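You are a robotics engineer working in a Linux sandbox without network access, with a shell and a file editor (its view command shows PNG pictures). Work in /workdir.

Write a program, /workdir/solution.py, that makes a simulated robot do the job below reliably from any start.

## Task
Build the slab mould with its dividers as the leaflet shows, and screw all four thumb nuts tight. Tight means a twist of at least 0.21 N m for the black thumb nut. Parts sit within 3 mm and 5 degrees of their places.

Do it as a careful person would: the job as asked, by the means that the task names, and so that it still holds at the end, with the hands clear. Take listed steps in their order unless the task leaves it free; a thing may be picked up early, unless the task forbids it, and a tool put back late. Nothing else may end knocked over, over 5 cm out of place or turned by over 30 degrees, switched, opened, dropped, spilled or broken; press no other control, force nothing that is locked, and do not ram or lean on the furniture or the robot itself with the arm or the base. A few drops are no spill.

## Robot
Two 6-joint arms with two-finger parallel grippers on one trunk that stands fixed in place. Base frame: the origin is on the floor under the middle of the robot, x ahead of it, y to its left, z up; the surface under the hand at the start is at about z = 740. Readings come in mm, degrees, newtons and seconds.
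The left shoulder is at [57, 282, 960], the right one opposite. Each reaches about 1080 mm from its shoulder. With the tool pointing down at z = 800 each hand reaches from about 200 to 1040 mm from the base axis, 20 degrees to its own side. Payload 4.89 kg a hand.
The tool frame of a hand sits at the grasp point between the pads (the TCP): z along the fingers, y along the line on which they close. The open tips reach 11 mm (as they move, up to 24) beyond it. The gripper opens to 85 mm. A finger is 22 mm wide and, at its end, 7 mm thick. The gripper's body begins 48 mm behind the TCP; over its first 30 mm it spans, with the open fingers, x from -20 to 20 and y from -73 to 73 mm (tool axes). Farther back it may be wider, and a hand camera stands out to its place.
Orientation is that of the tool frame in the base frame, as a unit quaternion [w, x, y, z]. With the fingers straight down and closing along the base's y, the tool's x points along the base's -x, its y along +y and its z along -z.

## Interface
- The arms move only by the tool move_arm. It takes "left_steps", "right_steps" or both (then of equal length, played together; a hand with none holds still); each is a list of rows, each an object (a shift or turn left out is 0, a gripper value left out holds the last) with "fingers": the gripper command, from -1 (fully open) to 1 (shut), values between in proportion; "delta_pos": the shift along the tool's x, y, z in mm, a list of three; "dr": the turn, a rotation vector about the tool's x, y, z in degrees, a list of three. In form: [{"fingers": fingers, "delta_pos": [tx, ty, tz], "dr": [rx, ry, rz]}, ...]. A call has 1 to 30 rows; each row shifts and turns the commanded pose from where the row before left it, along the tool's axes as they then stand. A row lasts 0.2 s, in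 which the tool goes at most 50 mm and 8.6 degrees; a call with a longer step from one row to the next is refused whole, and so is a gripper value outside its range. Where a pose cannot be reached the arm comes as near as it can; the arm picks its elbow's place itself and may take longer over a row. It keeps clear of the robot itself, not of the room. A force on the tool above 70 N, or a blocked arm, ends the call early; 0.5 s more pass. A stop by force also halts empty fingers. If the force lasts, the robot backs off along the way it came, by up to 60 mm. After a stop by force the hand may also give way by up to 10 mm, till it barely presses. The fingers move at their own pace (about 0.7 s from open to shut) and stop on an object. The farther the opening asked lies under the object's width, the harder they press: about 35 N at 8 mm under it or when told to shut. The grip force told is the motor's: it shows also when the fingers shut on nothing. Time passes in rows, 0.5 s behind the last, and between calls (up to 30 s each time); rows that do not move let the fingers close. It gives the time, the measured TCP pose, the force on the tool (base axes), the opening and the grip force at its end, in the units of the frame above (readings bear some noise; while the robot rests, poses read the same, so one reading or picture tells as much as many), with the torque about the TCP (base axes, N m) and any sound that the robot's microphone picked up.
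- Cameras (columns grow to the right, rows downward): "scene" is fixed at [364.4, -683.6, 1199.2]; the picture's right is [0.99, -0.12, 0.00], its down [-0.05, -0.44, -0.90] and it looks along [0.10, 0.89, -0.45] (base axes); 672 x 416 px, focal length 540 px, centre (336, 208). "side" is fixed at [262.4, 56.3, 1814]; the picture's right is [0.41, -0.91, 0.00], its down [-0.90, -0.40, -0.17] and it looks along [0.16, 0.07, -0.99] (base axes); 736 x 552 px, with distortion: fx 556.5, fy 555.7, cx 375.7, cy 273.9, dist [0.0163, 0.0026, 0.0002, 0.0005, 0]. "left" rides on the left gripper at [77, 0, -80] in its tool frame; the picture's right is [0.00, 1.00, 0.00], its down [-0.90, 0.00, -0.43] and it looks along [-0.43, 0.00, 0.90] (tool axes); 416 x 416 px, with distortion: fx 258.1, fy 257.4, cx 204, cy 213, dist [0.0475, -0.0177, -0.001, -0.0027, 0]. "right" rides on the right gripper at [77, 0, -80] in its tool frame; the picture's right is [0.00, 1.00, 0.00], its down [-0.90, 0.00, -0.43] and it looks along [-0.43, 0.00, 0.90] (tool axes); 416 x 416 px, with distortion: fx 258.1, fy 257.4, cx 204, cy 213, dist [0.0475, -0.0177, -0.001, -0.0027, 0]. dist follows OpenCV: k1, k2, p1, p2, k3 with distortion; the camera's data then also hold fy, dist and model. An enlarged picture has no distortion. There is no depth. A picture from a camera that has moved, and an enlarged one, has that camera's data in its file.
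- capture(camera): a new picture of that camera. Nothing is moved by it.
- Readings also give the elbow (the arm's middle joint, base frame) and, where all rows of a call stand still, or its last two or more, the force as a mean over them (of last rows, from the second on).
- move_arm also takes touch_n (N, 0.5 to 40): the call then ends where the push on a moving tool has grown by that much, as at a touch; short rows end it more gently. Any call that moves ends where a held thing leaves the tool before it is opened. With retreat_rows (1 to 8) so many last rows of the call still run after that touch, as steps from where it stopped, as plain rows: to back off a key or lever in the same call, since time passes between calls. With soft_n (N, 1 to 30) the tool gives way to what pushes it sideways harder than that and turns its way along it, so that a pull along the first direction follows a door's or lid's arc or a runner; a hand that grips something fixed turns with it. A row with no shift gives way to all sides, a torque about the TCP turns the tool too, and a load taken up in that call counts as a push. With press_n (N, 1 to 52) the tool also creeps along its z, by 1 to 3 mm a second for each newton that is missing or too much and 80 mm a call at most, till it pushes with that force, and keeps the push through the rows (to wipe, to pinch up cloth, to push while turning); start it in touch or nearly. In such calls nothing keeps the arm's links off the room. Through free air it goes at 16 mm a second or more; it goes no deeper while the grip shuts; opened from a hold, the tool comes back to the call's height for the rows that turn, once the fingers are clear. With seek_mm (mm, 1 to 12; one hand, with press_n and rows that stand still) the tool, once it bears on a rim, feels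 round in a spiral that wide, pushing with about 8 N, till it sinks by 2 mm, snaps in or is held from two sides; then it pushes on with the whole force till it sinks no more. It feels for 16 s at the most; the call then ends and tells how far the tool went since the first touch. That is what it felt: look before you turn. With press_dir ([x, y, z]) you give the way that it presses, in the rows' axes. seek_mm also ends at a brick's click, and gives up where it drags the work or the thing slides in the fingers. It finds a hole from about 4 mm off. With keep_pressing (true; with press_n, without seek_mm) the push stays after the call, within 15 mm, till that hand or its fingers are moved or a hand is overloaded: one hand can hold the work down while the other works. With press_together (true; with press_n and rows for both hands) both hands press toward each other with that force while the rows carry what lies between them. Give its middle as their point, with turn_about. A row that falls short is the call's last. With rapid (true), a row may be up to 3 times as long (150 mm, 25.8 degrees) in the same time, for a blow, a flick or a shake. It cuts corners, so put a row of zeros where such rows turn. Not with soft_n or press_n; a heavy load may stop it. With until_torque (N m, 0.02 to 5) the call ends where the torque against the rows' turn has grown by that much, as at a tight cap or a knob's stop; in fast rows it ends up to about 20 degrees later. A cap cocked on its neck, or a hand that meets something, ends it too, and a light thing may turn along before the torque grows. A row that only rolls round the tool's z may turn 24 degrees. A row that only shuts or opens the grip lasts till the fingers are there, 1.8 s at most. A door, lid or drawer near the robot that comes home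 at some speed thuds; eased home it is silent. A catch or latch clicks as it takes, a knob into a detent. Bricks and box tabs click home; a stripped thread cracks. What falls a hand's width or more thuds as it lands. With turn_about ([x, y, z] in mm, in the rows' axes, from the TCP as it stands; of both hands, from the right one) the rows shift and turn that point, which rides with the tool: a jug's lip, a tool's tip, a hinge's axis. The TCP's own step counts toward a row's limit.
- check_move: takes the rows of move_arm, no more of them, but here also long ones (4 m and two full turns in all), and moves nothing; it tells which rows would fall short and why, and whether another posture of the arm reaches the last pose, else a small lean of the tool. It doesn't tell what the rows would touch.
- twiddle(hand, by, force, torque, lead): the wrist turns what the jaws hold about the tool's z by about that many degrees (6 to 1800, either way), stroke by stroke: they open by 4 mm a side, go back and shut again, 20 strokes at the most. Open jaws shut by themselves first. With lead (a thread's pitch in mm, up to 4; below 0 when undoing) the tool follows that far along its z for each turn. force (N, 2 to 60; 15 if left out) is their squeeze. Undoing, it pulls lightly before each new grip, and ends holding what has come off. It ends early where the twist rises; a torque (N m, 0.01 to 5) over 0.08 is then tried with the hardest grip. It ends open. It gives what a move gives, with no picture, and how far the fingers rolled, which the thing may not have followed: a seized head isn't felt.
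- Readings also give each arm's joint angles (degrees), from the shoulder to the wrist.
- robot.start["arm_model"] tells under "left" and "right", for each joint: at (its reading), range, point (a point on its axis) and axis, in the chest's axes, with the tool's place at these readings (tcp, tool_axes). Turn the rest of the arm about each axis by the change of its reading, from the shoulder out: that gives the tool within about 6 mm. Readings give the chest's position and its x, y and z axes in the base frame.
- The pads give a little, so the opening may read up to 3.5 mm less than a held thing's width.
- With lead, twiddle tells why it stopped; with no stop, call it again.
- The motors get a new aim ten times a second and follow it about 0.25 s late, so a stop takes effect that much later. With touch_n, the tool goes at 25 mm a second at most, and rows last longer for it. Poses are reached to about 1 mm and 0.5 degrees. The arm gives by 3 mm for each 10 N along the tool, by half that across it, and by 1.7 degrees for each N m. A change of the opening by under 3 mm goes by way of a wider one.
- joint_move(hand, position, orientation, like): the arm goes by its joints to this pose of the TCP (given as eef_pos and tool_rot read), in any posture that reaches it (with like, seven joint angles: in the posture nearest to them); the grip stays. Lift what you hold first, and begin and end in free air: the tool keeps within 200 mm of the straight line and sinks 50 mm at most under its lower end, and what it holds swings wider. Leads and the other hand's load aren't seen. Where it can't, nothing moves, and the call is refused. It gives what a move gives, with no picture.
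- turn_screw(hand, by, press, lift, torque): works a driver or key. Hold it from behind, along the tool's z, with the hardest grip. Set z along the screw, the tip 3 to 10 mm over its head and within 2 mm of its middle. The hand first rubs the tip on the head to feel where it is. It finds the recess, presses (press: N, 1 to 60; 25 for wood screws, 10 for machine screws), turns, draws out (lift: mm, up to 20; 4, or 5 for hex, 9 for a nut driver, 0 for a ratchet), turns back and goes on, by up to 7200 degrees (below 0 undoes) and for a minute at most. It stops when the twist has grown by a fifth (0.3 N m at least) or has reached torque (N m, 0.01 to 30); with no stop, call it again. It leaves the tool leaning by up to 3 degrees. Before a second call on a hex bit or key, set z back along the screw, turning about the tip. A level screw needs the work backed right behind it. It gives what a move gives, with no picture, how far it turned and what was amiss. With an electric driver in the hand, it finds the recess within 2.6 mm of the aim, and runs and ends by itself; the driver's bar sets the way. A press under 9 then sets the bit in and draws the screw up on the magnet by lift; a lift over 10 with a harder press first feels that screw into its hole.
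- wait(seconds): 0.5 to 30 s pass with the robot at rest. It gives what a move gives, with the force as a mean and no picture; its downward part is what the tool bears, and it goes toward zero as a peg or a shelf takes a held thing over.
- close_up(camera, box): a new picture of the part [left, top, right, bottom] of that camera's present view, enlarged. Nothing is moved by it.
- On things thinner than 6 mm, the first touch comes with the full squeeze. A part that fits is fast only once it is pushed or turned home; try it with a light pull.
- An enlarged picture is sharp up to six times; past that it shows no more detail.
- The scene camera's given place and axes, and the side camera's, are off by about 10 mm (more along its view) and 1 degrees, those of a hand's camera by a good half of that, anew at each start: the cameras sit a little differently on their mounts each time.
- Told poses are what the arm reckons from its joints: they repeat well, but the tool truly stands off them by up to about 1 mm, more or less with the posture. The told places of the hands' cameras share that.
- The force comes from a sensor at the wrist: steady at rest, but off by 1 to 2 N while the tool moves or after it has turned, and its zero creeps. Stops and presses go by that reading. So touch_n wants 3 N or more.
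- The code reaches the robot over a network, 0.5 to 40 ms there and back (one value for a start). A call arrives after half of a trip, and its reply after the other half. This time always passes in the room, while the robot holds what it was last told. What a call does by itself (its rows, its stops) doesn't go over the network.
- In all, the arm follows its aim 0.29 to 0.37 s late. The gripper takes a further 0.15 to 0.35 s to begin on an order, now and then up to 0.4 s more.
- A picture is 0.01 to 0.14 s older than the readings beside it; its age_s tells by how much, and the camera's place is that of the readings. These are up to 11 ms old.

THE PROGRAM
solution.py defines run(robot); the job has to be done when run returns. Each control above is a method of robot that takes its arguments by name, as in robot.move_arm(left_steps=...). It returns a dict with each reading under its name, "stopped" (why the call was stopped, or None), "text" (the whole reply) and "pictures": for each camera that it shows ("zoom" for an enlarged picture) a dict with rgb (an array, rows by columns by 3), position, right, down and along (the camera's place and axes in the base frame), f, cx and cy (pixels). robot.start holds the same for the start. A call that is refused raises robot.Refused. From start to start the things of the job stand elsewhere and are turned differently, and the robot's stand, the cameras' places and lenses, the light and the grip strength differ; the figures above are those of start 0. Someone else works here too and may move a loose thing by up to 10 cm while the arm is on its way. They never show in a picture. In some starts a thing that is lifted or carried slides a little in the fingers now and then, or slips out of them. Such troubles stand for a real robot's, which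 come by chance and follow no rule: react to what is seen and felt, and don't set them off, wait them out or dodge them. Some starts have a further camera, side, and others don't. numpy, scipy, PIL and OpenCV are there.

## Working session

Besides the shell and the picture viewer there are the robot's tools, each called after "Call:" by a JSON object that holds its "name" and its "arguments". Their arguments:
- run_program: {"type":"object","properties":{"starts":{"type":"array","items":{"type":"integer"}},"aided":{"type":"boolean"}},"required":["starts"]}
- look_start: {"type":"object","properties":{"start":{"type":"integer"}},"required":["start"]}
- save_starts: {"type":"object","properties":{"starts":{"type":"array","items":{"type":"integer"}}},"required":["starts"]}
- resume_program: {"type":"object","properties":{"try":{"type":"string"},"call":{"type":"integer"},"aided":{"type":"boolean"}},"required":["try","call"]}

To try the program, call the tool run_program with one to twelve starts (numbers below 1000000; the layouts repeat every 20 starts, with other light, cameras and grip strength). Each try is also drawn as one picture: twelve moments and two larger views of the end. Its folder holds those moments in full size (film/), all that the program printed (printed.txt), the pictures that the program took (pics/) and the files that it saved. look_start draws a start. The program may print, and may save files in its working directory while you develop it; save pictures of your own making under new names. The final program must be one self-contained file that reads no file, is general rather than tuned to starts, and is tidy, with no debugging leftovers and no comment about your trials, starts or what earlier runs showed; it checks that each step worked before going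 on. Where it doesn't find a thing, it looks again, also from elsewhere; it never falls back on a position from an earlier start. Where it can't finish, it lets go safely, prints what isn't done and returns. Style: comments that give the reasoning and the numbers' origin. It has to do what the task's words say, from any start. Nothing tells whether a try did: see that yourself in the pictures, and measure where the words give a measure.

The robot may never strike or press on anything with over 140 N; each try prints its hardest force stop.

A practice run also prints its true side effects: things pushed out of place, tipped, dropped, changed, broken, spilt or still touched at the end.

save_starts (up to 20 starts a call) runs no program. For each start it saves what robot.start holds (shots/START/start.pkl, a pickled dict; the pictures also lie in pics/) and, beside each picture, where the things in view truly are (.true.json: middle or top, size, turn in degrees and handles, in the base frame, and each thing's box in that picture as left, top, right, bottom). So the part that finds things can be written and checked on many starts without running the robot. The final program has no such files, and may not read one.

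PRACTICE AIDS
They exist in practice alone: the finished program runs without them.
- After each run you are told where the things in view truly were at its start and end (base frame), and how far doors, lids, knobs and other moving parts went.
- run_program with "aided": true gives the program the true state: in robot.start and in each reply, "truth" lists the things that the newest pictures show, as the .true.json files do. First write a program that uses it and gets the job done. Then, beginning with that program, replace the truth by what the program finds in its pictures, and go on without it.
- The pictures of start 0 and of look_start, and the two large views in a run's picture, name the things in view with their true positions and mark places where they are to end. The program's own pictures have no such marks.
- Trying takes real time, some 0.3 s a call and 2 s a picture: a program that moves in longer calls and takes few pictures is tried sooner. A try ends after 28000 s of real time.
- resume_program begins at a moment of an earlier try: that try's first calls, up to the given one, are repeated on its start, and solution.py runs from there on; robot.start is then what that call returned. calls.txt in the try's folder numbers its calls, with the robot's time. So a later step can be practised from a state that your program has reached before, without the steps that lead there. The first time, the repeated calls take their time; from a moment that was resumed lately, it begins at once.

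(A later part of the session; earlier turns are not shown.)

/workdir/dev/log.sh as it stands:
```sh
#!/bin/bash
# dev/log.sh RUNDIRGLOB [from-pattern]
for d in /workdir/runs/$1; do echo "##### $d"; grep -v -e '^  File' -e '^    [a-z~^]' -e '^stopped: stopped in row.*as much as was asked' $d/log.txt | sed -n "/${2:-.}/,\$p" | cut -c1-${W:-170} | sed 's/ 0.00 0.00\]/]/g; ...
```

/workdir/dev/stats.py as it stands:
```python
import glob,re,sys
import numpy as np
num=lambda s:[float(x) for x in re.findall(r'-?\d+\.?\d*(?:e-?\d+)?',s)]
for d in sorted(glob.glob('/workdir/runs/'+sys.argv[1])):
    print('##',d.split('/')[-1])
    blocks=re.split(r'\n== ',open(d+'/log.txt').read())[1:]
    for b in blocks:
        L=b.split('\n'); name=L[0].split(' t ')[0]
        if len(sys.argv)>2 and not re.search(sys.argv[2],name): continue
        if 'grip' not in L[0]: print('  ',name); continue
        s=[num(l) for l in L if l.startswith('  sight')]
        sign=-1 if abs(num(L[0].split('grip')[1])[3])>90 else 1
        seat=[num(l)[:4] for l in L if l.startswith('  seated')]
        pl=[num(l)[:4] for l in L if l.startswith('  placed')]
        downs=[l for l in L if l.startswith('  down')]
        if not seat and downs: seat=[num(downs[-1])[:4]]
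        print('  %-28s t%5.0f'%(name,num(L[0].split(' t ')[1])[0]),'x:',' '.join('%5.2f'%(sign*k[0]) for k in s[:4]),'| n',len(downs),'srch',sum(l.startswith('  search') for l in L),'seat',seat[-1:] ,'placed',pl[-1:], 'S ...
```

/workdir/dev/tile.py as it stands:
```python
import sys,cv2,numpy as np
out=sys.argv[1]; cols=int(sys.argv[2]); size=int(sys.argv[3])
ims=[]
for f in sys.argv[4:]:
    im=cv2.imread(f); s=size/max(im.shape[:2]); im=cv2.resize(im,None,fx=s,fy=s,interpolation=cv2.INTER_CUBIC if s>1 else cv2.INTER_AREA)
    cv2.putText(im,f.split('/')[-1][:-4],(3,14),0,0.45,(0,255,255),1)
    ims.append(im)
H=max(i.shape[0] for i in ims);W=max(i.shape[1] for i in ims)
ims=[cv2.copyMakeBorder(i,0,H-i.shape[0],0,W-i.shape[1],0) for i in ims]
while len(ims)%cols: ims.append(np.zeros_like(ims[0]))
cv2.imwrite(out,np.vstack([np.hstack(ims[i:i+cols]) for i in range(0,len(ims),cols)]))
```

```bash
cd /workdir; dev/log.sh 024_start30 'short divider 1' | grep -v "  down\|align" | head -70
```

```text
##### /workdir/runs/024_start30
== short divider 1 right t 724.7 grip [0.00 0.00 -4.00 | 0.00]
  sight [0.21 0.53 -0.00 | -0.09] 1.00 1.00 g -0.00 gap 12.4
  sight [0.22 0.37 -0.00 | -0.00 0.00 -0.00] 1.00 1.00 g -0.00 gap 4.0
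  in hand [0.20 0.37 5.09 | 0.00 -0.23 0.00]
  TRUE in hand [  0.7  -1.3 -34.3   0. ] zext 62.0 call 494
   stud score 0.00 contrast 0.82 spread 4.4
missed by [-0.77 -0.73 -2.10 | -0.31 -0.11 -0.00]
!!TRUE new place short divider [421.0, -521.0, 1005.0] yaw 5.0 tilt 0 call 498 t 752.4
mould [600.08 180.87 756.29 | 94.77] al 0.63 ac 0.97 g -0.51
  refound True [-1.49 -10.86 -1.74 | -0.36]
missed by [-3.59 1.93 0.89 | 0.50]
   stud score 0.44 contrast 0.70 spread 7.4
  guide off [ 1.1 -6.5  0. ]
   stud score 0.00 contrast 0.75 spread 1.9
!! failure: the seat of the short divider 1 is not to be seen
#### saved at call 513 done 6 t 788.4
inspect short divider [613.17 -118.56 815.03 | 0.55] -> [612.67 -114.56 815.03 | 0.00]
  fits [612.26 -114.83 813.58 | 0.57] al 1.00 ac 1.00 g 0.00
== short divider 1 right t 790.6 grip [0.00 0.00 -4.00 | 0.00]
  sight [0.10 0.65 -0.00 | 0.12 0.00 -0.00] 1.00 1.00 g 0.00 gap 11.6
  sight [0.13 0.63 0.00 | -0.00 0.00 -0.00] 1.00 1.00 g 0.00 gap 4.0
  in hand [0.09 0.63 4.43 | 0.00 0.31 0.00]
  TRUE in hand [  0.3  -1.  -28.4   0. ] zext 62.0 call 531
   stud score 0.00 contrast 0.76 spread 3.3
missed by [-1.08 1.49 0.70 | -0.18 -0.34 -0.13]
missed by [-0.18 -1.35 -1.99 | 0.14 0.40 0.22]
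!!TRUE new place short divider [420.0, -521.0, 1011.0] yaw 4.0 tilt 1 call 536 t 820.9
mould [599.75 180.65 756.29 | 94.59] al 0.65 ac 1.00 g -0.97
  refound False [-0.20 0.34 -1.74 | -0.18]
missed by [-1.06 -0.19 -2.27 | -0.18 0.33 0.24]
   stud score 0.44 contrast 0.66 spread 6.2
  guide off [ 1.1 -7.4  0. ]
missed by [-1.54 -0.56 -0.87 | 0.39 -0.11 -0.01]
   stud score 0.00 contrast 0.71 spread 1.7
  search 1
   stud score 0.00 contrast 0.76 spread 3.0
missed by [-1.35 0.61 -1.60 | -0.07 0.11 0.23]
mould [599.80 180.71 756.29 | 94.68] al 0.65 ac 1.00 g -0.94
  refound False [-0.14 0.29 -1.74 | -0.08]
missed by [0.48 -0.92 -1.47 | -0.07 -0.23 -0.01]
   stud score 0.45 contrast 0.68 spread 6.6
  guide off [ 0.9 -6.1  0. ]
   stud score 0.00 contrast 0.72 spread 1.6
  search 1
!! failure: the short divider 1 does not go in
#### saved at call 670 done 6 t 1038.7
inspect short divider [612.26 -114.83 815.03 | 0.57] -> [613.26 -116.83 815.03 | 0.00]
  fits [613.49 -116.80 813.58 | 0.44] al 1.00 ac 1.00 g 0.00
== short divider 2 right t 1041.0 grip [0.00 0.00 -4.00 | 0.00]
  sight [0.05 0.88 0.00 | 0.02] 1.00 1.00 g 0.00 gap 12.4
  sight [0.21 0.33 -0.00 | 0.00 0.00 -0.00] 1.00 1.00 g -0.00 gap 4.0
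  in hand [0.31 0.33 4.00 | 0.00 0.10 0.00]
  TRUE in hand [  1.   -0.5 -28.    0. ] zext 63.0 call 692
   stud score 0.00 contrast 0.77 spread 2.9
mould [599.55 180.57 756.29 | 94.69] al 0.63 ac 1.00 g -0.89
  refound False [-0.26 0.55 -1.74 | -0.08]
!!TRUE slid [  1.   -0.7 -35.8   0. ] zext 63.0 call 698
   stud score 0.46 contrast 0.70 spread 6.7
  guide off [ 1.  -6.5  0. ]
   stud score 0.00 contrast 0.76 spread 1.9
  search 1
   stud score 0.00 contrast 0.76 spread 3.4
mould [599.55 180.11 756.29 | 94.66] al 0.61 ac 1.00 g -1.01
  refound False [-0.71 0.59 -1.74 | -0.11]
   stud score 0.45 contrast 0.68 spread 6.6
  guide off [ 1.2 -6.5  0. ]
   stud score 0.00 contrast 0.75 spread 2.2
missed by [0.26 -1.22 1.86 | 0.16 0.09 0.23]
  search 0
```

```bash
cd /workdir; ls runs/024_start30/pics | grep zoom.png | sort -n | awk -F_ '$1>470 && $1<545' | tr '\n' ' '; sed -n '490,500p' runs/024_start30/calls.txt; grep -h "stud score" runs/024_*/log.txt | awk '{print $3}' | sort -n | awk '{printf "%s ",$1}' | fold -w 200 | head -8
```

```text
473_zoom.png 478_zoom.png 485_zoom.png 487_zoom.png 490_zoom.png 493_zoom.png 495_zoom.png 527_zoom.png 528_zoom.png 529_zoom.png 534_zoom.png 538_zoom.png 542_zoom.png 490 736.2 s close_up
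491 737.6 s move_arm
492 740.0 s move_arm
493 742.7 s move_arm
494 742.7 s close_up
495 747.5 s move_arm
496 748.8 s move_arm
497 752.4 s move_arm
498 752.4 s close_up
499 757.3 s move_arm
500 761.8 s move_arm
0.00 0.00 0.00 0.00 0.00 0.00 0.00 0.00 0.00 0.00 0.00 0.00 0.00 0.00 0.00 0.00 0.00 0.00 0.00 0.00 0.00 0.00 0.00 0.00 0.00 0.00 0.00 0.00 0.00 0.00 0.00 0.00 0.00 0.00 0.00 0.00 0.00 0.00 0.00 0.00 
0.00 0.00 0.00 0.00 0.00 0.00 0.00 0.00 0.00 0.00 0.00 0.00 0.00 0.00 0.00 0.00 0.00 0.00 0.00 0.00 0.00 0.00 0.05 0.17 0.37 0.38 0.41 0.41 0.41 0.42 0.43 0.43 0.43 0.43 0.43 0.43 0.43 0.44 0.44 0.44 
0.44 0.44 0.44 0.44 0.44 0.45 0.45 0.45 0.45 0.45 0.45 0.45 0.46 0.46 0.46 0.64 0.64 0.69 0.69 0.70 0.70 0.70 0.71 0.71 0.71 0.72 0.72 0.72 0.72 0.73 0.73 0.73 0.73 0.73 0.73 0.73 0.73 0.73 0.73 0.73 
0.73 0.74 0.74 0.74 0.74 0.74 0.75 0.75 0.75 0.75 0.75 0.75 0.75 0.75 0.75 0.75 0.75 0.76 0.76 0.76 0.76 0.76 0.76 0.76 0.76 0.76 0.76 0.77 0.77 0.77 0.77 0.77 0.77 0.77 0.77 0.77 0.77 0.77 0.77 0.77 
0.77 0.77 0.77 0.77 0.77 0.78 0.78 0.78 0.78 0.78 0.78 0.78 0.78 0.78 0.78 0.78 0.78 0.78 0.78 0.78 0.78 0.78 0.78 0.78 0.78 0.79 0.79 0.79 0.79 0.79 0.79 0.79 0.79 0.79 0.79 0.79 0.79 0.80 0.80 0.80 
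0.80 0.80 0.80 0.80 0.80 0.80 0.80 0.80 0.80 0.80 0.81 0.81 0.81 0.81 0.81 0.81 0.81 0.81 0.81 0.81 0.81 0.81 0.81 0.82 0.82 0.82 0.82 0.82 0.82 0.82 0.82 0.82 0.82 0.82 0.83 0.83 0.83 0.83 0.83 0.84 
0.84 0.84 0.84 0.84 0.84 0.84 0.84 0.84 0.85 0.85 0.85 0.85 0.85 0.85 0.85 0.85 0.85 0.85 0.85 0.86 0.86 0.86 0.87 0.87 0.87 0.88 0.89 0.90 0.90 0.92 
```

```bash
cd /workdir; P=runs/024_start30/pics; python3 dev/tile.py view/s30.png 4 380 $P/{473,478,485,487,490,493,495,527}_zoom.png; grep -c "stud score 0.[0-4]" runs/024_*/log.txt
```

```text
runs/024_start20/log.txt:0
runs/024_start22/log.txt:0
runs/024_start26/log.txt:0
runs/024_start27/log.txt:0
runs/024_start30/log.txt:95
runs/024_start32/log.txt:0
runs/024_start33/log.txt:0
runs/024_start34/log.txt:0
runs/024_start36/log.txt:0
runs/024_start37/log.txt:0
runs/024_start38/log.txt:0
runs/024_start39/log.txt:0
```

View /workdir/view/s30.png

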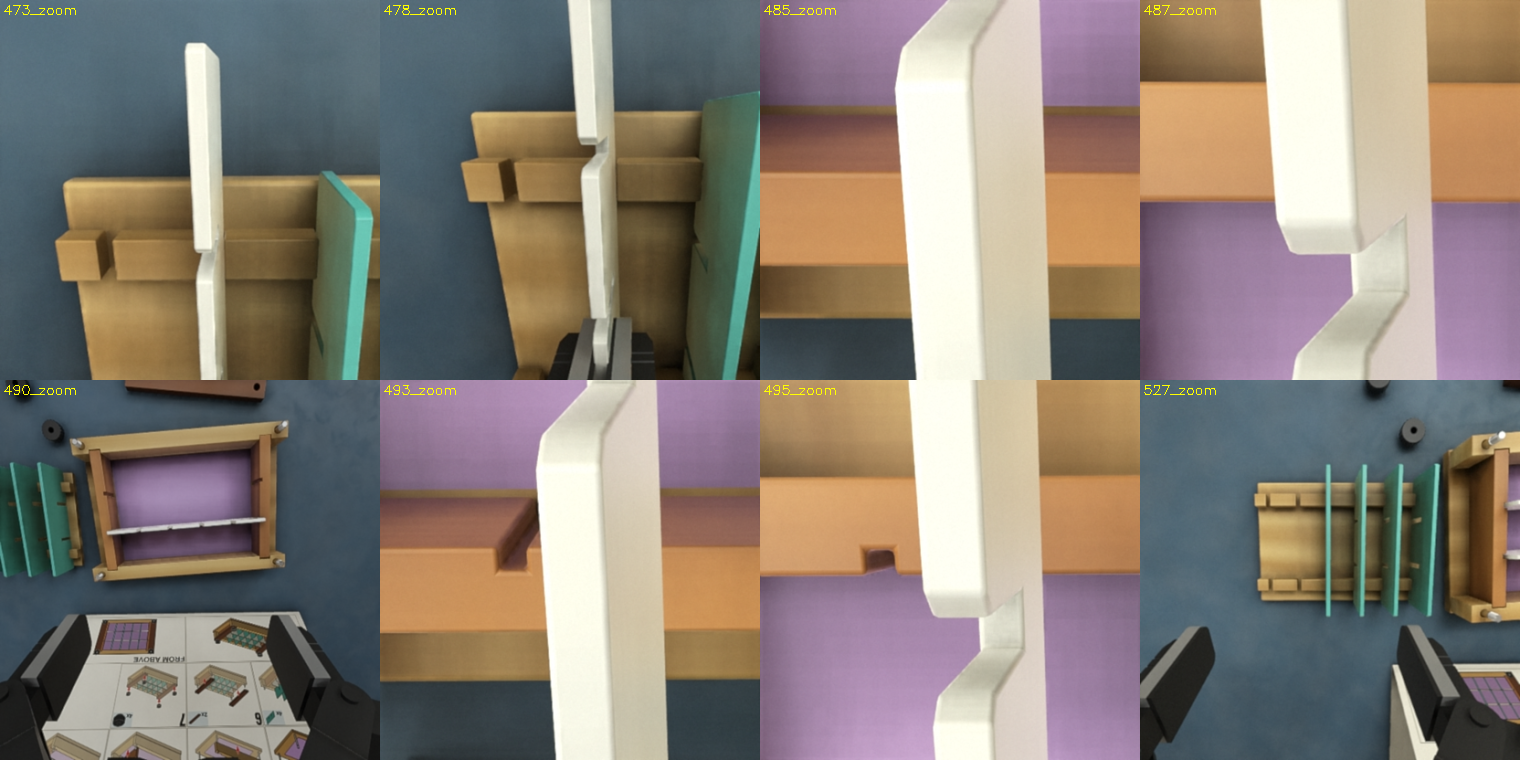

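```bash
cd /workdir; P=runs/024_start30/pics; python3 dev/tile.py view/s30.png 4 300 $(ls $P | grep zoom.png | sort -n | awk -F_ -v p=$P '$1>530 && $1<600 {print p"/"$0}' | head -8); grep calib runs/024_start30/log.txt; dev/log.sh 024_start22 'short divider 4' | head -60 | cut -c1-120
```

```text
calib [2.72 2.92 0.57 | -0.06 0.11 -0.48] [590.18 180.48 756.29 | 94.57 0.00 0.00] 0.108
calib [9.88 -0.15 5.32 | 0.37 -0.19 0.28] [589.19 181.54 758.03 | 94.71 0.00 0.00] 0.065
##### /workdir/runs/024_start22
```

View /workdir/view/s30.png

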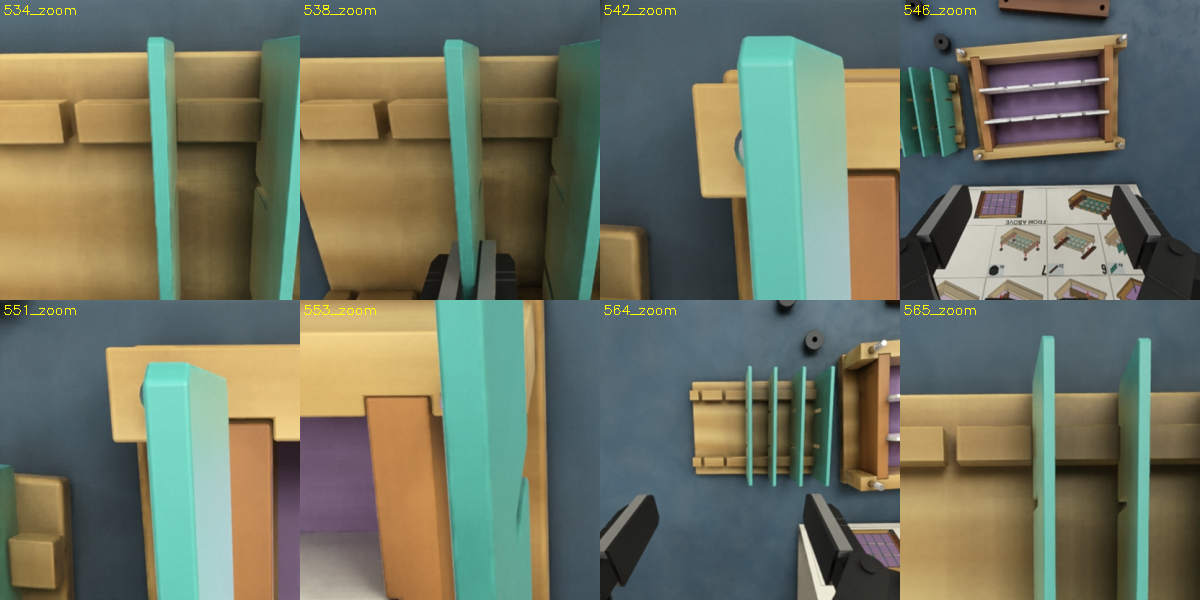

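```bash
cd /workdir
awk '/^== short divider/{n++} n>=4' runs/024_start22/log.txt | head -62 | cut -c1-130; grep calib runs/024_start22/log.txt
```

```text
== short divider 3 right t 1014.3 grip [0.00 0.00 -4.00 | 180.00 0.00 0.00]
  sight [0.72 -0.02 0.00 | 0.04 0.00 0.00] 1.00 1.00 g -0.00 gap 12.0
  align 2 0.56
  sight [0.56 -0.04 -0.00 | 0.00 0.00 -0.00] 1.00 1.00 g -0.00 gap 4.0
  in hand [-0.43 0.04 4.33 | 180.00 -0.18 0.00]
  TRUE in hand [ -1.1   0.6 -28.2   0. ] zext 63.0 call 701
   stud score 0.78 contrast 1.00 spread 5.7
  guide off [0.  0.2 0. ]
   stud score 0.73 contrast 0.92 spread 5.1
  guide off [0.  0.3 0. ]
  span 0.1 turn 0.0
  align 2 0.27
  down [0.02 -0.15 73.74 | 0.06 -0.04 0.13] [0. 0. 0.] [0. 0. 0.]
  down [-0.16 -0.28 71.94 | 0.06 -0.04 0.13] [0.1 0.2 0.5] [-0.02  0.02  0.02]
  down [-0.07 -0.26 69.84 | 0.06 -0.04 0.13] [ 0.  -0.3 -0.7] [0.05 0.02 0.01]
  down [-0.06 -0.36 67.84 | 0.06 -0.04 0.13] [-0.3 -0.2 -0.3] [ 0.03 -0.04  0.01]
  down [-0.10 -0.16 65.74 | 0.06 -0.04 0.13] [-0.6  0.3 -0.1] [-0.05 -0.08  0.01]
  down [0.18 -0.02 64.14 | 0.06 -0.04 0.13] [-0.2  0.2  0. ] [-0.03 -0.04  0.02]
  down [-0.33 -0.09 61.84 | 0.06 -0.04 0.13] [-0.3  0.5 -0. ] [-0.07 -0.05  0.01]
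  down [-0.15 0.04 59.64 | 0.06 -0.04 0.13] [-0.2  0.6 -0.2] [-0.08 -0.03  0.02]
  down [-0.22 -0.18 57.84 | 0.06 -0.04 0.13] [-0.7  0.3 -0.4] [-0.05 -0.1   0.02]
  down [-0.05 -0.05 56.04 | 0.06 -0.04 0.13] [-0.9 -0.   0. ] [-0.   -0.12  0.02]
  down [-0.05 -0.05 53.94 | 0.06 -0.04 0.13] [-0.7  0.1 -0.6] [-0.02 -0.1   0.02]
  down [-0.14 -0.16 51.74 | 0.06 -0.04 0.13] [-0.3  0.2  0. ] [-0.04 -0.07  0.01]
  down [-0.17 -0.06 49.64 | 0.06 -0.04 0.13] [ 0.2  0.5 -1. ] [-0.08  0.03  0.02]
  down [-0.19 0.04 47.94 | 0.06 -0.04 0.13] [ 0.1  0.3 -0.6] [-0.04  0.01  0.01]
  down [-0.21 0.13 45.74 | 0.06 -0.04 0.13] [ 0.   0.6 -0.3] [-0.09 -0.    0.02]
  down [-0.28 -0.08 43.64 | 0.06 -0.04 0.13] [-0.1  0.9 -0. ] [-0.14 -0.01  0.01]
  down [-0.32 0.12 41.64 | 0.06 -0.04 0.13] [-0.7  0.6  0. ] [-0.11 -0.1   0.01]
  down [-0.41 0.00 39.64 | 0.06 -0.04 0.13] [-0.3  0.1 -0.6] [-0.   -0.06  0.01]
  down [-0.33 0.12 37.94 | 0.06 -0.04 0.13] [-0.6  0.4 -0.4] [-0.07 -0.08  0.01]
  down [-0.14 0.15 35.84 | 0.06 -0.04 0.13] [-0.   0.3 -0.6] [-0.05 -0.02  0.  ]
  down [-0.44 0.10 34.04 | 0.06 -0.04 0.13] [-0.2  0.4 -0.3] [-0.06 -0.04  0.01]
  down [-0.35 0.12 31.84 | 0.06 -0.04 0.13] [-0.  -0.  -0.2] [-0.01 -0.02  0.  ]
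  down [-0.57 0.19 29.84 | 0.06 -0.04 0.13] [-0.1 -0.  -0.2] [-0.02 -0.01  0.01]
  down [0.08 -0.12 28.14 | 0.06 -0.04 0.13] [-1.   0.4 -0.4] [-0.06 -0.13  0.02]
  down [0.06 -0.02 26.04 | 0.06 -0.04 0.13] [-0.5  0.7 -0.1] [-0.12 -0.07  0.  ]
stopped: stopped in row 13 (right hand): the force on the tool changed by as much as was asked; the commanded pose now lies on the
  seated True [-0.15 0.16 0.44 | 0.06 -0.04 0.13]
stopped: stopped in row 11 (right hand): the force on the tool changed by as much as was asked; the commanded pose now lies on the
  placed -1.29
#### saved at call 742 done 9 t 1099.7
missed by [-1.20 -0.90 -1.70 | -0.00 -0.11 0.34]
missed by [2.22 1.88 -2.94 | 0.35 -0.11 0.12]
missed by [1.78 -0.88 1.20 | -0.22 0.40 0.14]
guesses short divider []
!! failure: no loose short divider is to be seen
#### saved at call 765 done 9 t 1143.5
missed by [0.07 0.32 -1.82 | 0.33 -0.64 -0.15]
missed by [1.39 -1.28 -0.82 | -0.33 0.40 0.15]
guesses short divider []
!! failure: no loose short divider is to be seen
#### saved at call 784 done 9 t 1176.1
missed by [0.93 -1.02 -1.22 | -0.15 0.05 -0.33]
guesses short divider []
!! failure: no loose short divider is to be seen
#### saved at call 802 done 9 t 1208.1
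guesses short divider []
!! failure: no loose short divider is to be seen
#### saved at call 819 done 9 t 1238.4
guesses short divider []
!! failure: no loose short divider is to be seen
calib [-0.36 -3.50 14.51 | -0.01 0.43 -0.07] [633.91 90.53 756.83 | 81.13 0.00 0.00] 0.074
calib [-6.39 -1.50 8.55 | 0.53 0.37 0.00] [634.24 90.79 758.29 | 81.13 0.00 0.00] 0.071
```

```bash
cd /workdir; awk '/^guesses batten/{n++} n>=1' runs/024_start27/log.txt | grep -v "  down\|align" | head -60 | cut -c1-190; echo ------; awk '/^guesses batten/{n++} n>=1' runs/024_start37/log.txt | head -20 | cut -c1-190; echo -----;  awk '/^guesses thumb/{n++} n>=1' runs/024_start39/log.txt | grep -v "twidd\|align\|sight" | head -40 | cut -c1-190
```

```text
guesses batten [(0.9, 316.0, 318.0), (0.82, 246.0, 230.0), (0.53, 218.0, -426.0)]
stopped: stopped in row 8 (left hand): the arm was blocked (arm near the other arm); the commanded pose is now the measured one
!! failure: the right arm was stopped on its way: stopped in row 8 (left hand): the arm was blocked (arm near the other arm); the commanded pose is now the measured one
#### saved at call 785 done 10 t 1147.9
missed by [-0.95 -2.34 0.54 | -0.13 -0.08 -0.08]
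inspect batten [316.00 318.00 755.24 | 86.00 0.00 0.00] -> [314.00 313.00 755.24 | 86.00 0.00 0.00]
  fits [313.40 316.23 753.99 | 86.02 0.00 0.00] along 1.00 across 1.00 g -0.00
== right batten right t 1151.2 grip [0.00 0.00 13.00 | 0.00 0.00 0.00]
  sight [-0.54 0.37 -0.00 | -0.27 0.00 0.00] 0.75 0.93 g -0.21 gap 36.4
  sight [0.59 0.02 0.00 | 0.00 0.00 0.00] 0.50 0.94 g -0.33 gap 28.1
  in hand [-0.20 0.02 -13.04 | 0.00 0.02 0.00]
  TRUE in hand [  0.1   0.1 -21.9   0. ] zext 14.0 call 805
   stud score 0.79 contrast 0.96 spread 4.4
  guide off [0.1 0.2 0. ]
   stud score 0.73 contrast 0.97 spread 6.9
  guide off [ 0.1 -0.1  0. ]
  span -0.3 turn 0.0
  search 0
stopped: stopped in row 5 (right hand): the force on the tool changed by as much as was asked; the commanded pose now lies on the row's line, as far along as the tool got
  seated True [-1.15 -0.15 0.61 | -0.05 -0.08 -0.24]
stopped: stopped in row 12 (right hand): the force on the tool changed by as much as was asked; the commanded pose now lies on the row's line, as far along as the tool got
  placed -1.34
#### saved at call 838 done 11 t 1226.8
missed by [-0.80 1.60 -0.60 | -0.16 -0.08 -0.08]
stopped: stopped in row 21 (left hand): the arm was blocked (arm near the other arm); the commanded pose is now the measured one
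!! failure: the left arm was stopped on its way: stopped in row 21 (left hand): the arm was blocked (arm near the other arm); the commanded pose is now the measured one
#### saved at call 843 done 11 t 1242.9
missed by [0.24 1.93 0.61 | 0.34 0.06 -0.04]
missed by [-2.30 2.54 -1.12 | 0.31 -0.06 -0.38]
guesses batten [(0.73, 246.0, 228.0), (0.56, 588.0, -172.0), (0.51, 216.0, 426.0)]
missed by [-0.75 -0.86 -1.52 | -0.11 0.23 0.34]
missed by [-49.90 -32.06 -3.85 | -0.17 -1.49 -0.47]
!! failure: the right arm cannot reach [249. 277. 913.]
#### saved at call 866 done 11 t 1292.6
missed by [1.20 -1.37 -0.39 | 0.53 0.02 0.20]
inspect batten [588.00 -172.00 755.24 | 84.00 0.00 0.00] -> [589.00 -174.00 755.24 | 82.00 0.00 0.00]
  fits [582.44 -174.43 755.96 | 84.32 0.00 0.00] along 0.40 across 0.57 g 0.00
missed by [-2.00 0.34 -1.47 | -0.24 -0.18 -0.09]
missed by [0.33 1.63 0.84 | -0.24 -0.07 -0.09]
guesses batten [(0.73, 246.0, 228.0), (0.58, 586.0, -172.0)]
missed by [-66.65 -20.55 -8.77 | 0.17 -1.64 0.13]
!! failure: the right arm cannot reach [249. 277. 913.]
#### saved at call 895 done 11 t 1350.0
missed by [-1.61 0.98 0.27 | -0.15 -0.08 0.06]
inspect batten [586.00 -172.00 755.24 | 84.00 0.00 0.00] -> [588.50 -174.00 755.24 | 82.00 0.00 0.00]
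  fits [582.83 -176.11 751.92 | 84.15 0.00 0.00] along 0.51 across 0.56 g 0.00
== left batten right t 1356.9 grip [0.00 0.00 13.00 | 180.00 0.00 0.00]
  sight [-4.41 1.23 -0.00 | -0.17 0.00 0.00] 0.36 0.54 g 0.13 gap 36.4
!! failure: the batten is no longer where it was seen
#### saved at call 909 done 11 t 1376.6
inspect batten [582.83 -176.11 755.24 | 84.15 0.00 0.00] -> [589.83 -173.61 755.24 | 82.00 0.00 0.00]
  fits [594.98 -177.31 751.64 | 84.05 0.00 0.00] along 0.29 across 0.48 g -0.00
missed by [-2.37 0.04 -0.73 | -0.24 -0.29 -0.09]
guesses batten [(0.71, 246.0, 228.0), (0.57, 588.0, -172.0)]
missed by [-68.77 -19.31 -9.67 | 0.15 -1.49 -0.03]
!! failure: the right arm cannot reach [249. 277. 913.]
#### saved at call 937 done 11 t 1436.6
inspect batten [588.00 -172.00 755.24 | 84.00 0.00 0.00] -> [589.00 -172.50 755.24 | 82.00 0.00 0.00]
  fits [582.83 -176.02 752.08 | 84.26 0.00 0.00] along 0.56 across 0.57 g 0.00
== left batten right t 1442.3 grip [0.00 0.00 13.00 | 0.00 0.00 0.00]
------
guesses batten [(0.9, 336.0, 236.0), (0.89, 264.0, 282.0), (0.55, 212.0, -430.0)]
inspect batten [264.00 282.00 755.44 | 96.00 0.00 0.00] -> [265.00 281.50 755.44 | 96.00 0.00 0.00]
  fits [263.95 280.93 754.24 | 95.69 0.00 0.00] along 1.00 across 1.00 g -0.00
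inspect batten [263.95 280.93 754.07 | 95.69 0.00 0.00] -> [263.45 278.93 754.07 | 94.00 0.00 0.00]
  fits [263.96 281.07 753.12 | 95.69 0.00 0.00] along 1.00 across 1.00 g -0.00
== draw away
missed by [-0.56 0.08 55.93 | -0.08 -0.11 -0.01]
!! failure: the left arm cannot reach [264. 281. 792.]
#### saved at call 743 done 10 t 1146.5
inspect batten [263.96 281.07 755.44 | 95.69 0.00 0.00] -> [264.96 279.07 755.44 | 96.00 0.00 0.00]
  fits [263.75 281.16 754.13 | 95.73 0.00 0.00] along 1.00 across 1.00 g -0.00
inspect batten [263.75 281.16 754.07 | 95.73 0.00 0.00] -> [263.25 277.66 754.07 | 96.00 0.00 0.00]
  fits [264.03 281.20 752.84 | 95.68 0.00 0.00] along 1.00 across 1.00 g -0.00
== draw away
missed by [-0.31 0.23 54.63 | -0.30 -0.11 -0.01]
!! failure: the left arm cannot reach [264. 281. 792.]
#### saved at call 772 done 10 t 1196.1
missed by [1.54 1.19 0.01 | -0.14 -0.09 0.26]
inspect batten [264.03 281.20 755.44 | 95.68 0.00 0.00] -> [265.03 280.70 755.44 | 96.00 0.00 0.00]
  fits [263.86 280.95 754.46 | 95.66 0.00 0.00] along 1.00 across 1.00 g -0.00
-----
guesses thumb nut [(1.0, 344.0, -152.0), (0.98, 252.0, -152.0), (0.98, 298.0, -222.0), (0.97, 224.0, 218.0), (0.36, 526.0, -430.0)]
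inspect thumb nut [224.00 218.00 758.89 | 0.00 0.00 0.00] -> [223.50 219.00 758.89 | 0.00 0.00 0.00]
  fits [221.82 219.24 758.89 | 0.00 0.00 0.00] along 1.00 across 1.00 g -0.01
missed by [0.40 -0.80 -2.20 | -0.34 -0.11 0.11]
inspect thumb nut [221.82 219.24 757.11 | 0.00 0.00 0.00] -> [221.32 218.74 757.11 | 0.00 0.00 0.00]
  fits [220.48 219.03 757.11 | 0.00 0.00 0.00] along 1.00 across 1.00 g 0.01
!! failure: neither hand finds a way to take the thumb nut
#### saved at call 860 done 12 t 1290.6
missed by [2.13 0.02 -0.71 | 0.34 0.46 0.23]
inspect thumb nut [344.00 -152.00 757.11 | 0.00 0.00 0.00] -> [342.00 -152.50 757.11 | 0.00 0.00 0.00]
  fits [341.50 -152.06 757.11 | 0.00 0.00 0.00] along 1.00 across 1.00 g -0.01
== far left thumb nut left t 1296.4 grip [0.00 0.00 12.00 | 0.00 0.00 0.00]
  in hand [0.38 -0.22 -11.70 | 0.00 0.11 0.00]
  TRUE in hand [  0.5  -0.2 -19.6   0. ] zext 18.0 call 882
   stud score 0.82 contrast 0.97 spread 4.1
  guide off [-0.64  1.04  0.  ]
stopped: stopped in row 14 (left hand): the force on the tool changed by as much as was asked; the commanded pose now lies on the row's line, as far along as the tool got
  nut down True [-0.13 -0.28 7.40 | 0.06 -0.30 -0.23]
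#### saved at call 898 done 13 t 1497.6
inspect thumb nut [252.00 -152.00 757.11 | 0.00 0.00 0.00] -> [250.00 -152.50 757.11 | 0.00 0.00 0.00]
  fits [250.59 -152.32 757.11 | 0.00 0.00 0.00] along 1.00 across 1.00 g 0.01
== near left thumb nut left t 1505.6 grip [0.00 0.00 12.00 | 0.00 0.00 0.00]
  in hand [0.01 -0.10 -11.89 | 0.00 -0.11 0.00]
   stud score 0.79 contrast 1.00 spread 5.4
  guide off [ 0.39 -0.12  0.  ]
stopped: stopped in row 15 (left hand): the force on the tool changed by as much as was asked; the commanded pose now lies on the row's line, as far along as the tool got
  nut down True [-0.10 0.34 7.20 | 0.06 -0.02 0.24]
#### saved at call 937 done 14 t 1715.9
inspect thumb nut [298.00 -222.00 757.11 | 0.00 0.00 0.00] -> [297.50 -221.00 757.11 | 0.00 0.00 0.00]
  fits [297.10 -221.02 757.11 | 0.00 0.00 0.00] along 1.00 across 1.00 g 0.01
== far right thumb nut left t 1723.3 grip [0.00 0.00 12.00 | 0.00 0.00 0.00]
  in hand [-0.12 -0.18 -11.99 | 0.00 0.11 0.00]
  TRUE in hand [ -0.3  -0.9 -19.6   0. ] zext 18.0 call 959
   stud score 0.82 contrast 0.98 spread 4.2
  guide off [ 0.19 -0.11  0.  ]
stopped: stopped in row 15 (left hand): the force on the tool changed by as much as was asked; the commanded pose now lies on the row's line, as far along as the tool got
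  nut down True [-0.16 0.11 7.00 | 0.22 -0.12 0.09]
#### saved at call 975 done 15 t 1922.4
missed by [-0.75 1.57 -0.85 | 0.34 0.34 0.23]
guesses thumb nut [(0.95, 224.0, 218.0)]
```

```bash
cd /workdir; awk '/^== short divider/{n++} n==3' runs/024_start22/log.txt | cut -c1-130 | sed -n '1,14p;32,62p'; python3 dev/stats.py '024_start[23][0-9]' 'wall|divider|batten' 2>/dev/null | awk '/^##/{print} {for(i=1;i<=NF;i++) if($i=="srch" && $(i+1)>0) print substr($0,1,150)}' | grep -v start30 | head -70
```

```text
== short divider 3 right t 887.7 grip [0.00 0.00 -4.00 | 180.00 0.00 0.00]
  sight [1.08 -0.18 -0.00 | 0.15 0.00 -0.00] 1.00 1.00 g 0.00 gap 12.4
  align 3 0.14
  sight [0.66 -0.17 -0.00 | 0.00 0.00 0.00] 1.00 1.00 g -0.00 gap 4.0
  in hand [0.04 0.17 3.91 | -180.00 0.06 0.00]
  TRUE in hand [  0.4  -0.9 -52.7   1. ] zext 63.0 call 614
   stud score 0.77 contrast 1.00 spread 6.0
  guide off [ 0.1 -0.1  0. ]
   stud score 0.73 contrast 0.91 spread 5.1
  guide off [-0.  -0.3  0. ]
  span -0.2 turn 0.02
  align 0 0.11
  down [0.09 -0.29 74.53 | -0.05 0.20 0.33] [0. 0. 0.] [0. 0. 0.]
  down [-0.04 -0.11 72.33 | -0.05 0.20 0.33] [ 0.1 -0.5  0.4] [0.07 0.02 0.  ]
  down [-0.28 -0.25 36.23 | -0.05 0.20 0.33] [ 0.5 -0.6  0.2] [0.1  0.08 0.01]
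  down [0.24 -0.38 34.43 | -0.05 0.19 0.21] [0.1 0.  0.3] [0.01 0.   0.  ]
  down [0.19 0.02 32.43 | -0.05 0.20 0.33] [ 0.2 -0.3 -0.1] [ 0.04  0.02 -0.01]
  down [-0.08 -0.22 30.63 | -0.05 0.20 0.33] [ 0.8 -0.3 -0.2] [0.04 0.11 0.01]
  down [0.15 -0.39 28.43 | -0.05 0.20 0.33] [ 0.6 -0.5 -0.2] [0.06 0.07 0.02]
  down [-0.29 -0.16 26.43 | -0.05 0.20 0.33] [ 0.7 -0.3 -0.2] [0.04 0.08 0.01]
stopped: stopped in row 4 (right hand): the force on the tool changed by as much as was asked; the commanded pose now lies on the 
  down [0.05 0.30 24.13 | -0.05 0.08 0.33] [-0.7 -0.3  0.4] [ 0.04 -0.18  0.  ]
  down [0.13 0.42 24.03 | -0.05 0.08 0.33] [-0.7  0.2  2.8] [-0.02 -0.17  0.  ]
  search 1
  down [-1.09 -0.18 24.03 | -0.05 0.08 0.33] [ 0.4 -0.   3.2] [ 0.01 -0.13  0.02]
  down [-1.11 -0.08 24.03 | -0.05 0.08 0.33] [ 0.3 -0.   3. ] [ 0.01 -0.13  0.01]
  down [-0.65 -0.41 24.03 | -0.39 0.06 -0.01] [-0.5  0.2  3.5] [-0.01 -0.13  0.02]
  down [-0.51 -0.70 23.93 | -0.39 0.06 -0.01] [-1.7  0.4  3.5] [ 0.03 -0.12  0.01]
  down [0.17 -0.49 24.03 | -0.40 0.05 -0.12] [-2.7 -0.4  4. ] [ 0.05 -0.14  0.02]
  down [0.46 0.26 24.13 | -0.05 0.16 -0.13] [-1.9 -0.4  4.1] [-0.01 -0.11 -0.05]
  down [0.38 0.15 24.13 | 0.06 0.16 -0.13] [-0.5  0.2  3.7] [-0.03 -0.13 -0.02]
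  down [-0.28 0.45 24.03 | 0.06 0.16 -0.13] [-0.3  0.   4.3] [ 0.   -0.09 -0.01]
  down [-1.35 0.19 24.03 | 0.06 0.17 -0.02] [ 1.1 -0.2  3.1] [ 0.05 -0.    0.  ]
  down [-1.55 -0.45 24.03 | -0.39 0.17 -0.02] [ 0.1 -0.4  2.8] [ 0.08 -0.04  0.01]
  down [-1.21 -0.70 24.13 | -0.86 0.17 -0.02] [-1.2 -0.2  2.7] [ 0.12 -0.05  0.03]
  down [0.35 -0.97 24.13 | -0.86 0.17 -0.02] [-1.9 -0.   4. ] [ 0.1  -0.05  0.  ]
  down [0.71 -0.71 24.13 | -0.28 0.17 -0.02] [-2.3 -0.5  4.2] [ 0.02 -0.02 -0.04]
  down [0.60 -0.02 24.23 | 0.06 0.28 -0.14] [-1.2 -0.8  4.4] [-0.   -0.03 -0.07]
  down [0.57 0.18 24.23 | 0.52 0.16 -0.13] [-0.1 -0.5  3.9] [ 0.09 -0.1  -0.05]
  down [-0.64 0.19 24.03 | 0.63 0.16 -0.13] [ 1.6 -0.4  3.5] [ 0.09  0.02 -0.02]
  down [-1.60 -0.16 24.23 | 0.06 0.16 -0.13] [ 1.8 -0.3  2.9] [ 0.08 -0.06  0.01]
  down [-1.79 -0.89 24.23 | -0.39 0.17 -0.02] [1.4 0.3 2.6] [0.09 0.01 0.03]
  down [-1.25 -1.11 24.23 | -0.86 0.18 0.10] [-1.7  0.7  3.2] [ 0.08 -0.09  0.03]
  down [0.36 -1.07 24.13 | -0.86 0.18 0.10] [-2.3  0.1  3.6] [ 0.12 -0.07  0.01]
  down [0.70 -0.61 24.23 | -0.28 0.40 -0.04] [-5.2 -0.1  4.2] [-0.   -0.03 -0.04]
## 024_start20
  far long wall left           t  158 x: -1.12 -3.00 | n 29 srch 2 seat [[-0.41, 0.01, -0.01, 0.01]] placed [[-0.33]]  
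  near long divider right      t  611 x: -1.16 -3.00 | n 12 srch 1 seat [[1.89, -0.01, 1.05, 0.0]] placed [[-2.01]]  
  right batten left            t 1057 x: -0.12 -0.96 | n 17 srch 1 seat [[0.32, -0.81, 3.42, -0.18]] placed [[-0.33]] SLID 
## 024_start22
  far long wall left           t  156 x: -1.06 -3.00 | n 33 srch 1 seat [[0.75, 0.3, 4.85, -0.14]] placed [[-0.03]]  
  near long wall left          t  273 x: -0.72  3.00 | n 27 srch 2 seat [[0.12, 0.57, 4.18, 0.07]] placed [[-0.13]]  
  short divider 3 right        t  888 x: -1.08 -0.66 | n 54 srch 1 seat [[-1.24, 0.81, 24.13, 0.52]] placed []  FAIL
## 024_start26
  right short wall left        t  460 x: -0.01 -0.49 | n 19 srch 1 seat [[0.93, -0.25, -0.54, 0.17]] placed [[0.16]]  
## 024_start27
  far long wall left           t  155 x: -1.15  3.00 | n 17 srch 1 seat [[-0.76, -0.92, 4.38, -0.08]] placed [[0.2]]  
  near long wall left          t  260 x: -1.41 -3.00 | n 60 srch 3 seat [[-0.59, -0.22, -0.54, -0.14]] placed [[0.1]]  
  right short wall left        t  534 x:  0.99  0.68 | n 11 srch 1 seat [[0.93, -0.53, -0.51, 0.18]] placed [[0.1]]  
  right batten right           t 1151 x: -0.54  0.59 | n 17 srch 1 seat [[-1.15, -0.15, 0.61, -0.05]] placed [[-1.34]]  FAIL
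  near long wall left          t  243 x: -0.63 -3.00 | n 17 srch 1 seat [[-0.52, -0.13, 4.61, -0.02]] placed [[-0.19]]  
  short divider 1 right        t  791 x:  0.10  0.13 | n 89 srch 2 seat [[0.88, 1.18, 42.59, 0.73]] placed []  FAIL
  short divider 2 right        t 1041 x:  0.05  0.21 | n 112 srch 4 seat [[0.2, -0.51, 45.66, -0.07]] placed [] SLID FAIL
  short divider 2 right        t 1322 x:  0.46  0.42 | n 84 srch 2 seat [[-2.08, 0.6, 41.19, 0.39]] placed []  FAIL
  short divider 1 right        t 1734 x:  0.11  0.07 | n 87 srch 2 seat [[-0.94, 1.64, 43.51, 0.75]] placed []  FAIL
  short divider 2 right        t 1964 x:  0.10  0.14 | n 85 srch 2 seat [[-2.8, 0.69, 40.81, 0.52]] placed []  FAIL
  short divider 2 right        t 2208 x:  0.31 -0.00 | n 92 srch 3 seat [[0.09, 0.89, 41.23, 0.86]] placed []  FAIL
  short divider 1 right        t 2635 x:  0.20  0.24 | n 134 srch 6 seat [[-3.0, 0.66, 36.72, 0.47]] placed [] SLID FAIL
  short divider 2 right        t 2946 x:  0.16  0.30 | n 76 srch 2 seat [[-0.75, 1.02, 54.75, 0.58]] placed [] SLID FAIL
  short divider 2 right        t 3172 x:  0.46  0.16 | n 82 srch 2 seat [[3.0, 0.05, 45.41, 0.01]] placed [] SLID FAIL
  short divider 1 right        t 3408 x:  0.54  0.41 | n 88 srch 3 seat [[-0.94, -0.44, 40.78, -0.68]] placed []  FAIL
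  short divider 1 right        t 3654 x:  0.32  0.37 | n 85 srch 3 seat [[2.18, -0.19, 45.82, 0.58]] placed [] SLID FAIL
  short divider 2 right        t 3895 x:  0.16  0.21 | n 128 srch 4 seat [[-2.03, 0.68, 45.25, 0.58]] placed [] SLID FAIL
  short divider 2 right        t 4191 x:  0.10 -0.05 | n 83 srch 4 seat [[3.48, 1.23, 43.78, 0.58]] placed [] SLID FAIL
  short divider 1 right        t 4419 x:  0.05  0.33 | n 108 srch 3 seat [[-2.21, 0.68, 44.24, 0.01]] placed [] SLID FAIL
## 024_start32
  near long wall left          t  247 x:  0.39 -3.00 | n 16 srch 1 seat [[-1.83, 0.38, -0.94, 0.04]] placed [[-0.31]]  
  short divider 1 right        t  702 x: -2.45 -2.27 | n 36 srch 1 seat [[-1.58, 0.1, 4.83, 0.01]] placed [[-1.28]]  
  short divider 2 right        t  801 x: -2.15 -0.93 | n 27 srch 1 seat [[-0.88, -0.16, -2.26, -0.06]] placed [[-1.38]]  
  right batten right           t 1069 x: -2.20 -1.43 | n 20 srch 1 seat [[0.61, 0.32, -1.47, 0.01]] placed [[-1.18]]  
  left batten left             t 1171 x: -1.11 -0.87 | n 19 srch 1 seat [[-0.17, 0.79, 3.58, -0.41]] placed [[-0.21]]  
## 024_start33
## 024_start34
  far long wall left           t  150 x: -0.37 -3.00 | n 18 srch 1 seat [[0.32, 0.17, -0.33, 0.07]] placed [[0.53]]  
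## 024_start36
  near long wall left          t  251 x:  0.05 -3.00 | n 17 srch 1 seat [[-1.27, -0.11, -0.49, -0.03]] placed [[-0.98]]  
  left short wall left         t  350 x:  0.28  0.49 | n 10 srch 1 seat [[-0.88, 0.84, -0.48, -0.02]] placed [[-0.78]]  
  right batten right           t 1032 x:  0.78  0.64 | n 18 srch 1 seat [[0.48, 0.87, 0.72, -0.47]] placed [[-0.45]]  
## 024_start37
  left short wall left         t  365 x:  0.26  0.15 | n 11 srch 1 seat [[0.55, 0.38, -0.76, -0.25]] placed [[-0.37]]  
  right short wall left        t  483 x:  0.58 -0.19 | n 10 srch 1 seat [[0.4, 0.8, -0.4, -0.0]] placed [[-0.27]]  
## 024_start38
  right short wall right       t  347 x: -1.41 -1.07 | n 11 srch 1 seat [[0.56, 0.82, -1.34, 0.02]] placed [[-1.73]]  
  left batten left             t 1122 x: -0.55 -0.81 | n 22 srch 1 seat [[-0.01, 0.11, -0.13, 0.03]] placed [[-0.05]]  
## 024_start39
  near long wall left          t  258 x: -0.97 -3.00 | n 26 srch 3 seat [[-0.15, -0.34, -0.76, 0.02]] placed [[0.29]]  
  short divider 3 right        t  924 x: -0.62 -0.59 | n 27 srch 1 seat [[-1.6, -0.19, 0.98, 0.05]] placed [[-0.99]]  
  left batten right            t 1193 x: -0.01  0.52 | n 17 srch 1 seat [[-0.6, 0.26, 0.73, 0.14]] placed [[-0.99]]  FAIL
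```

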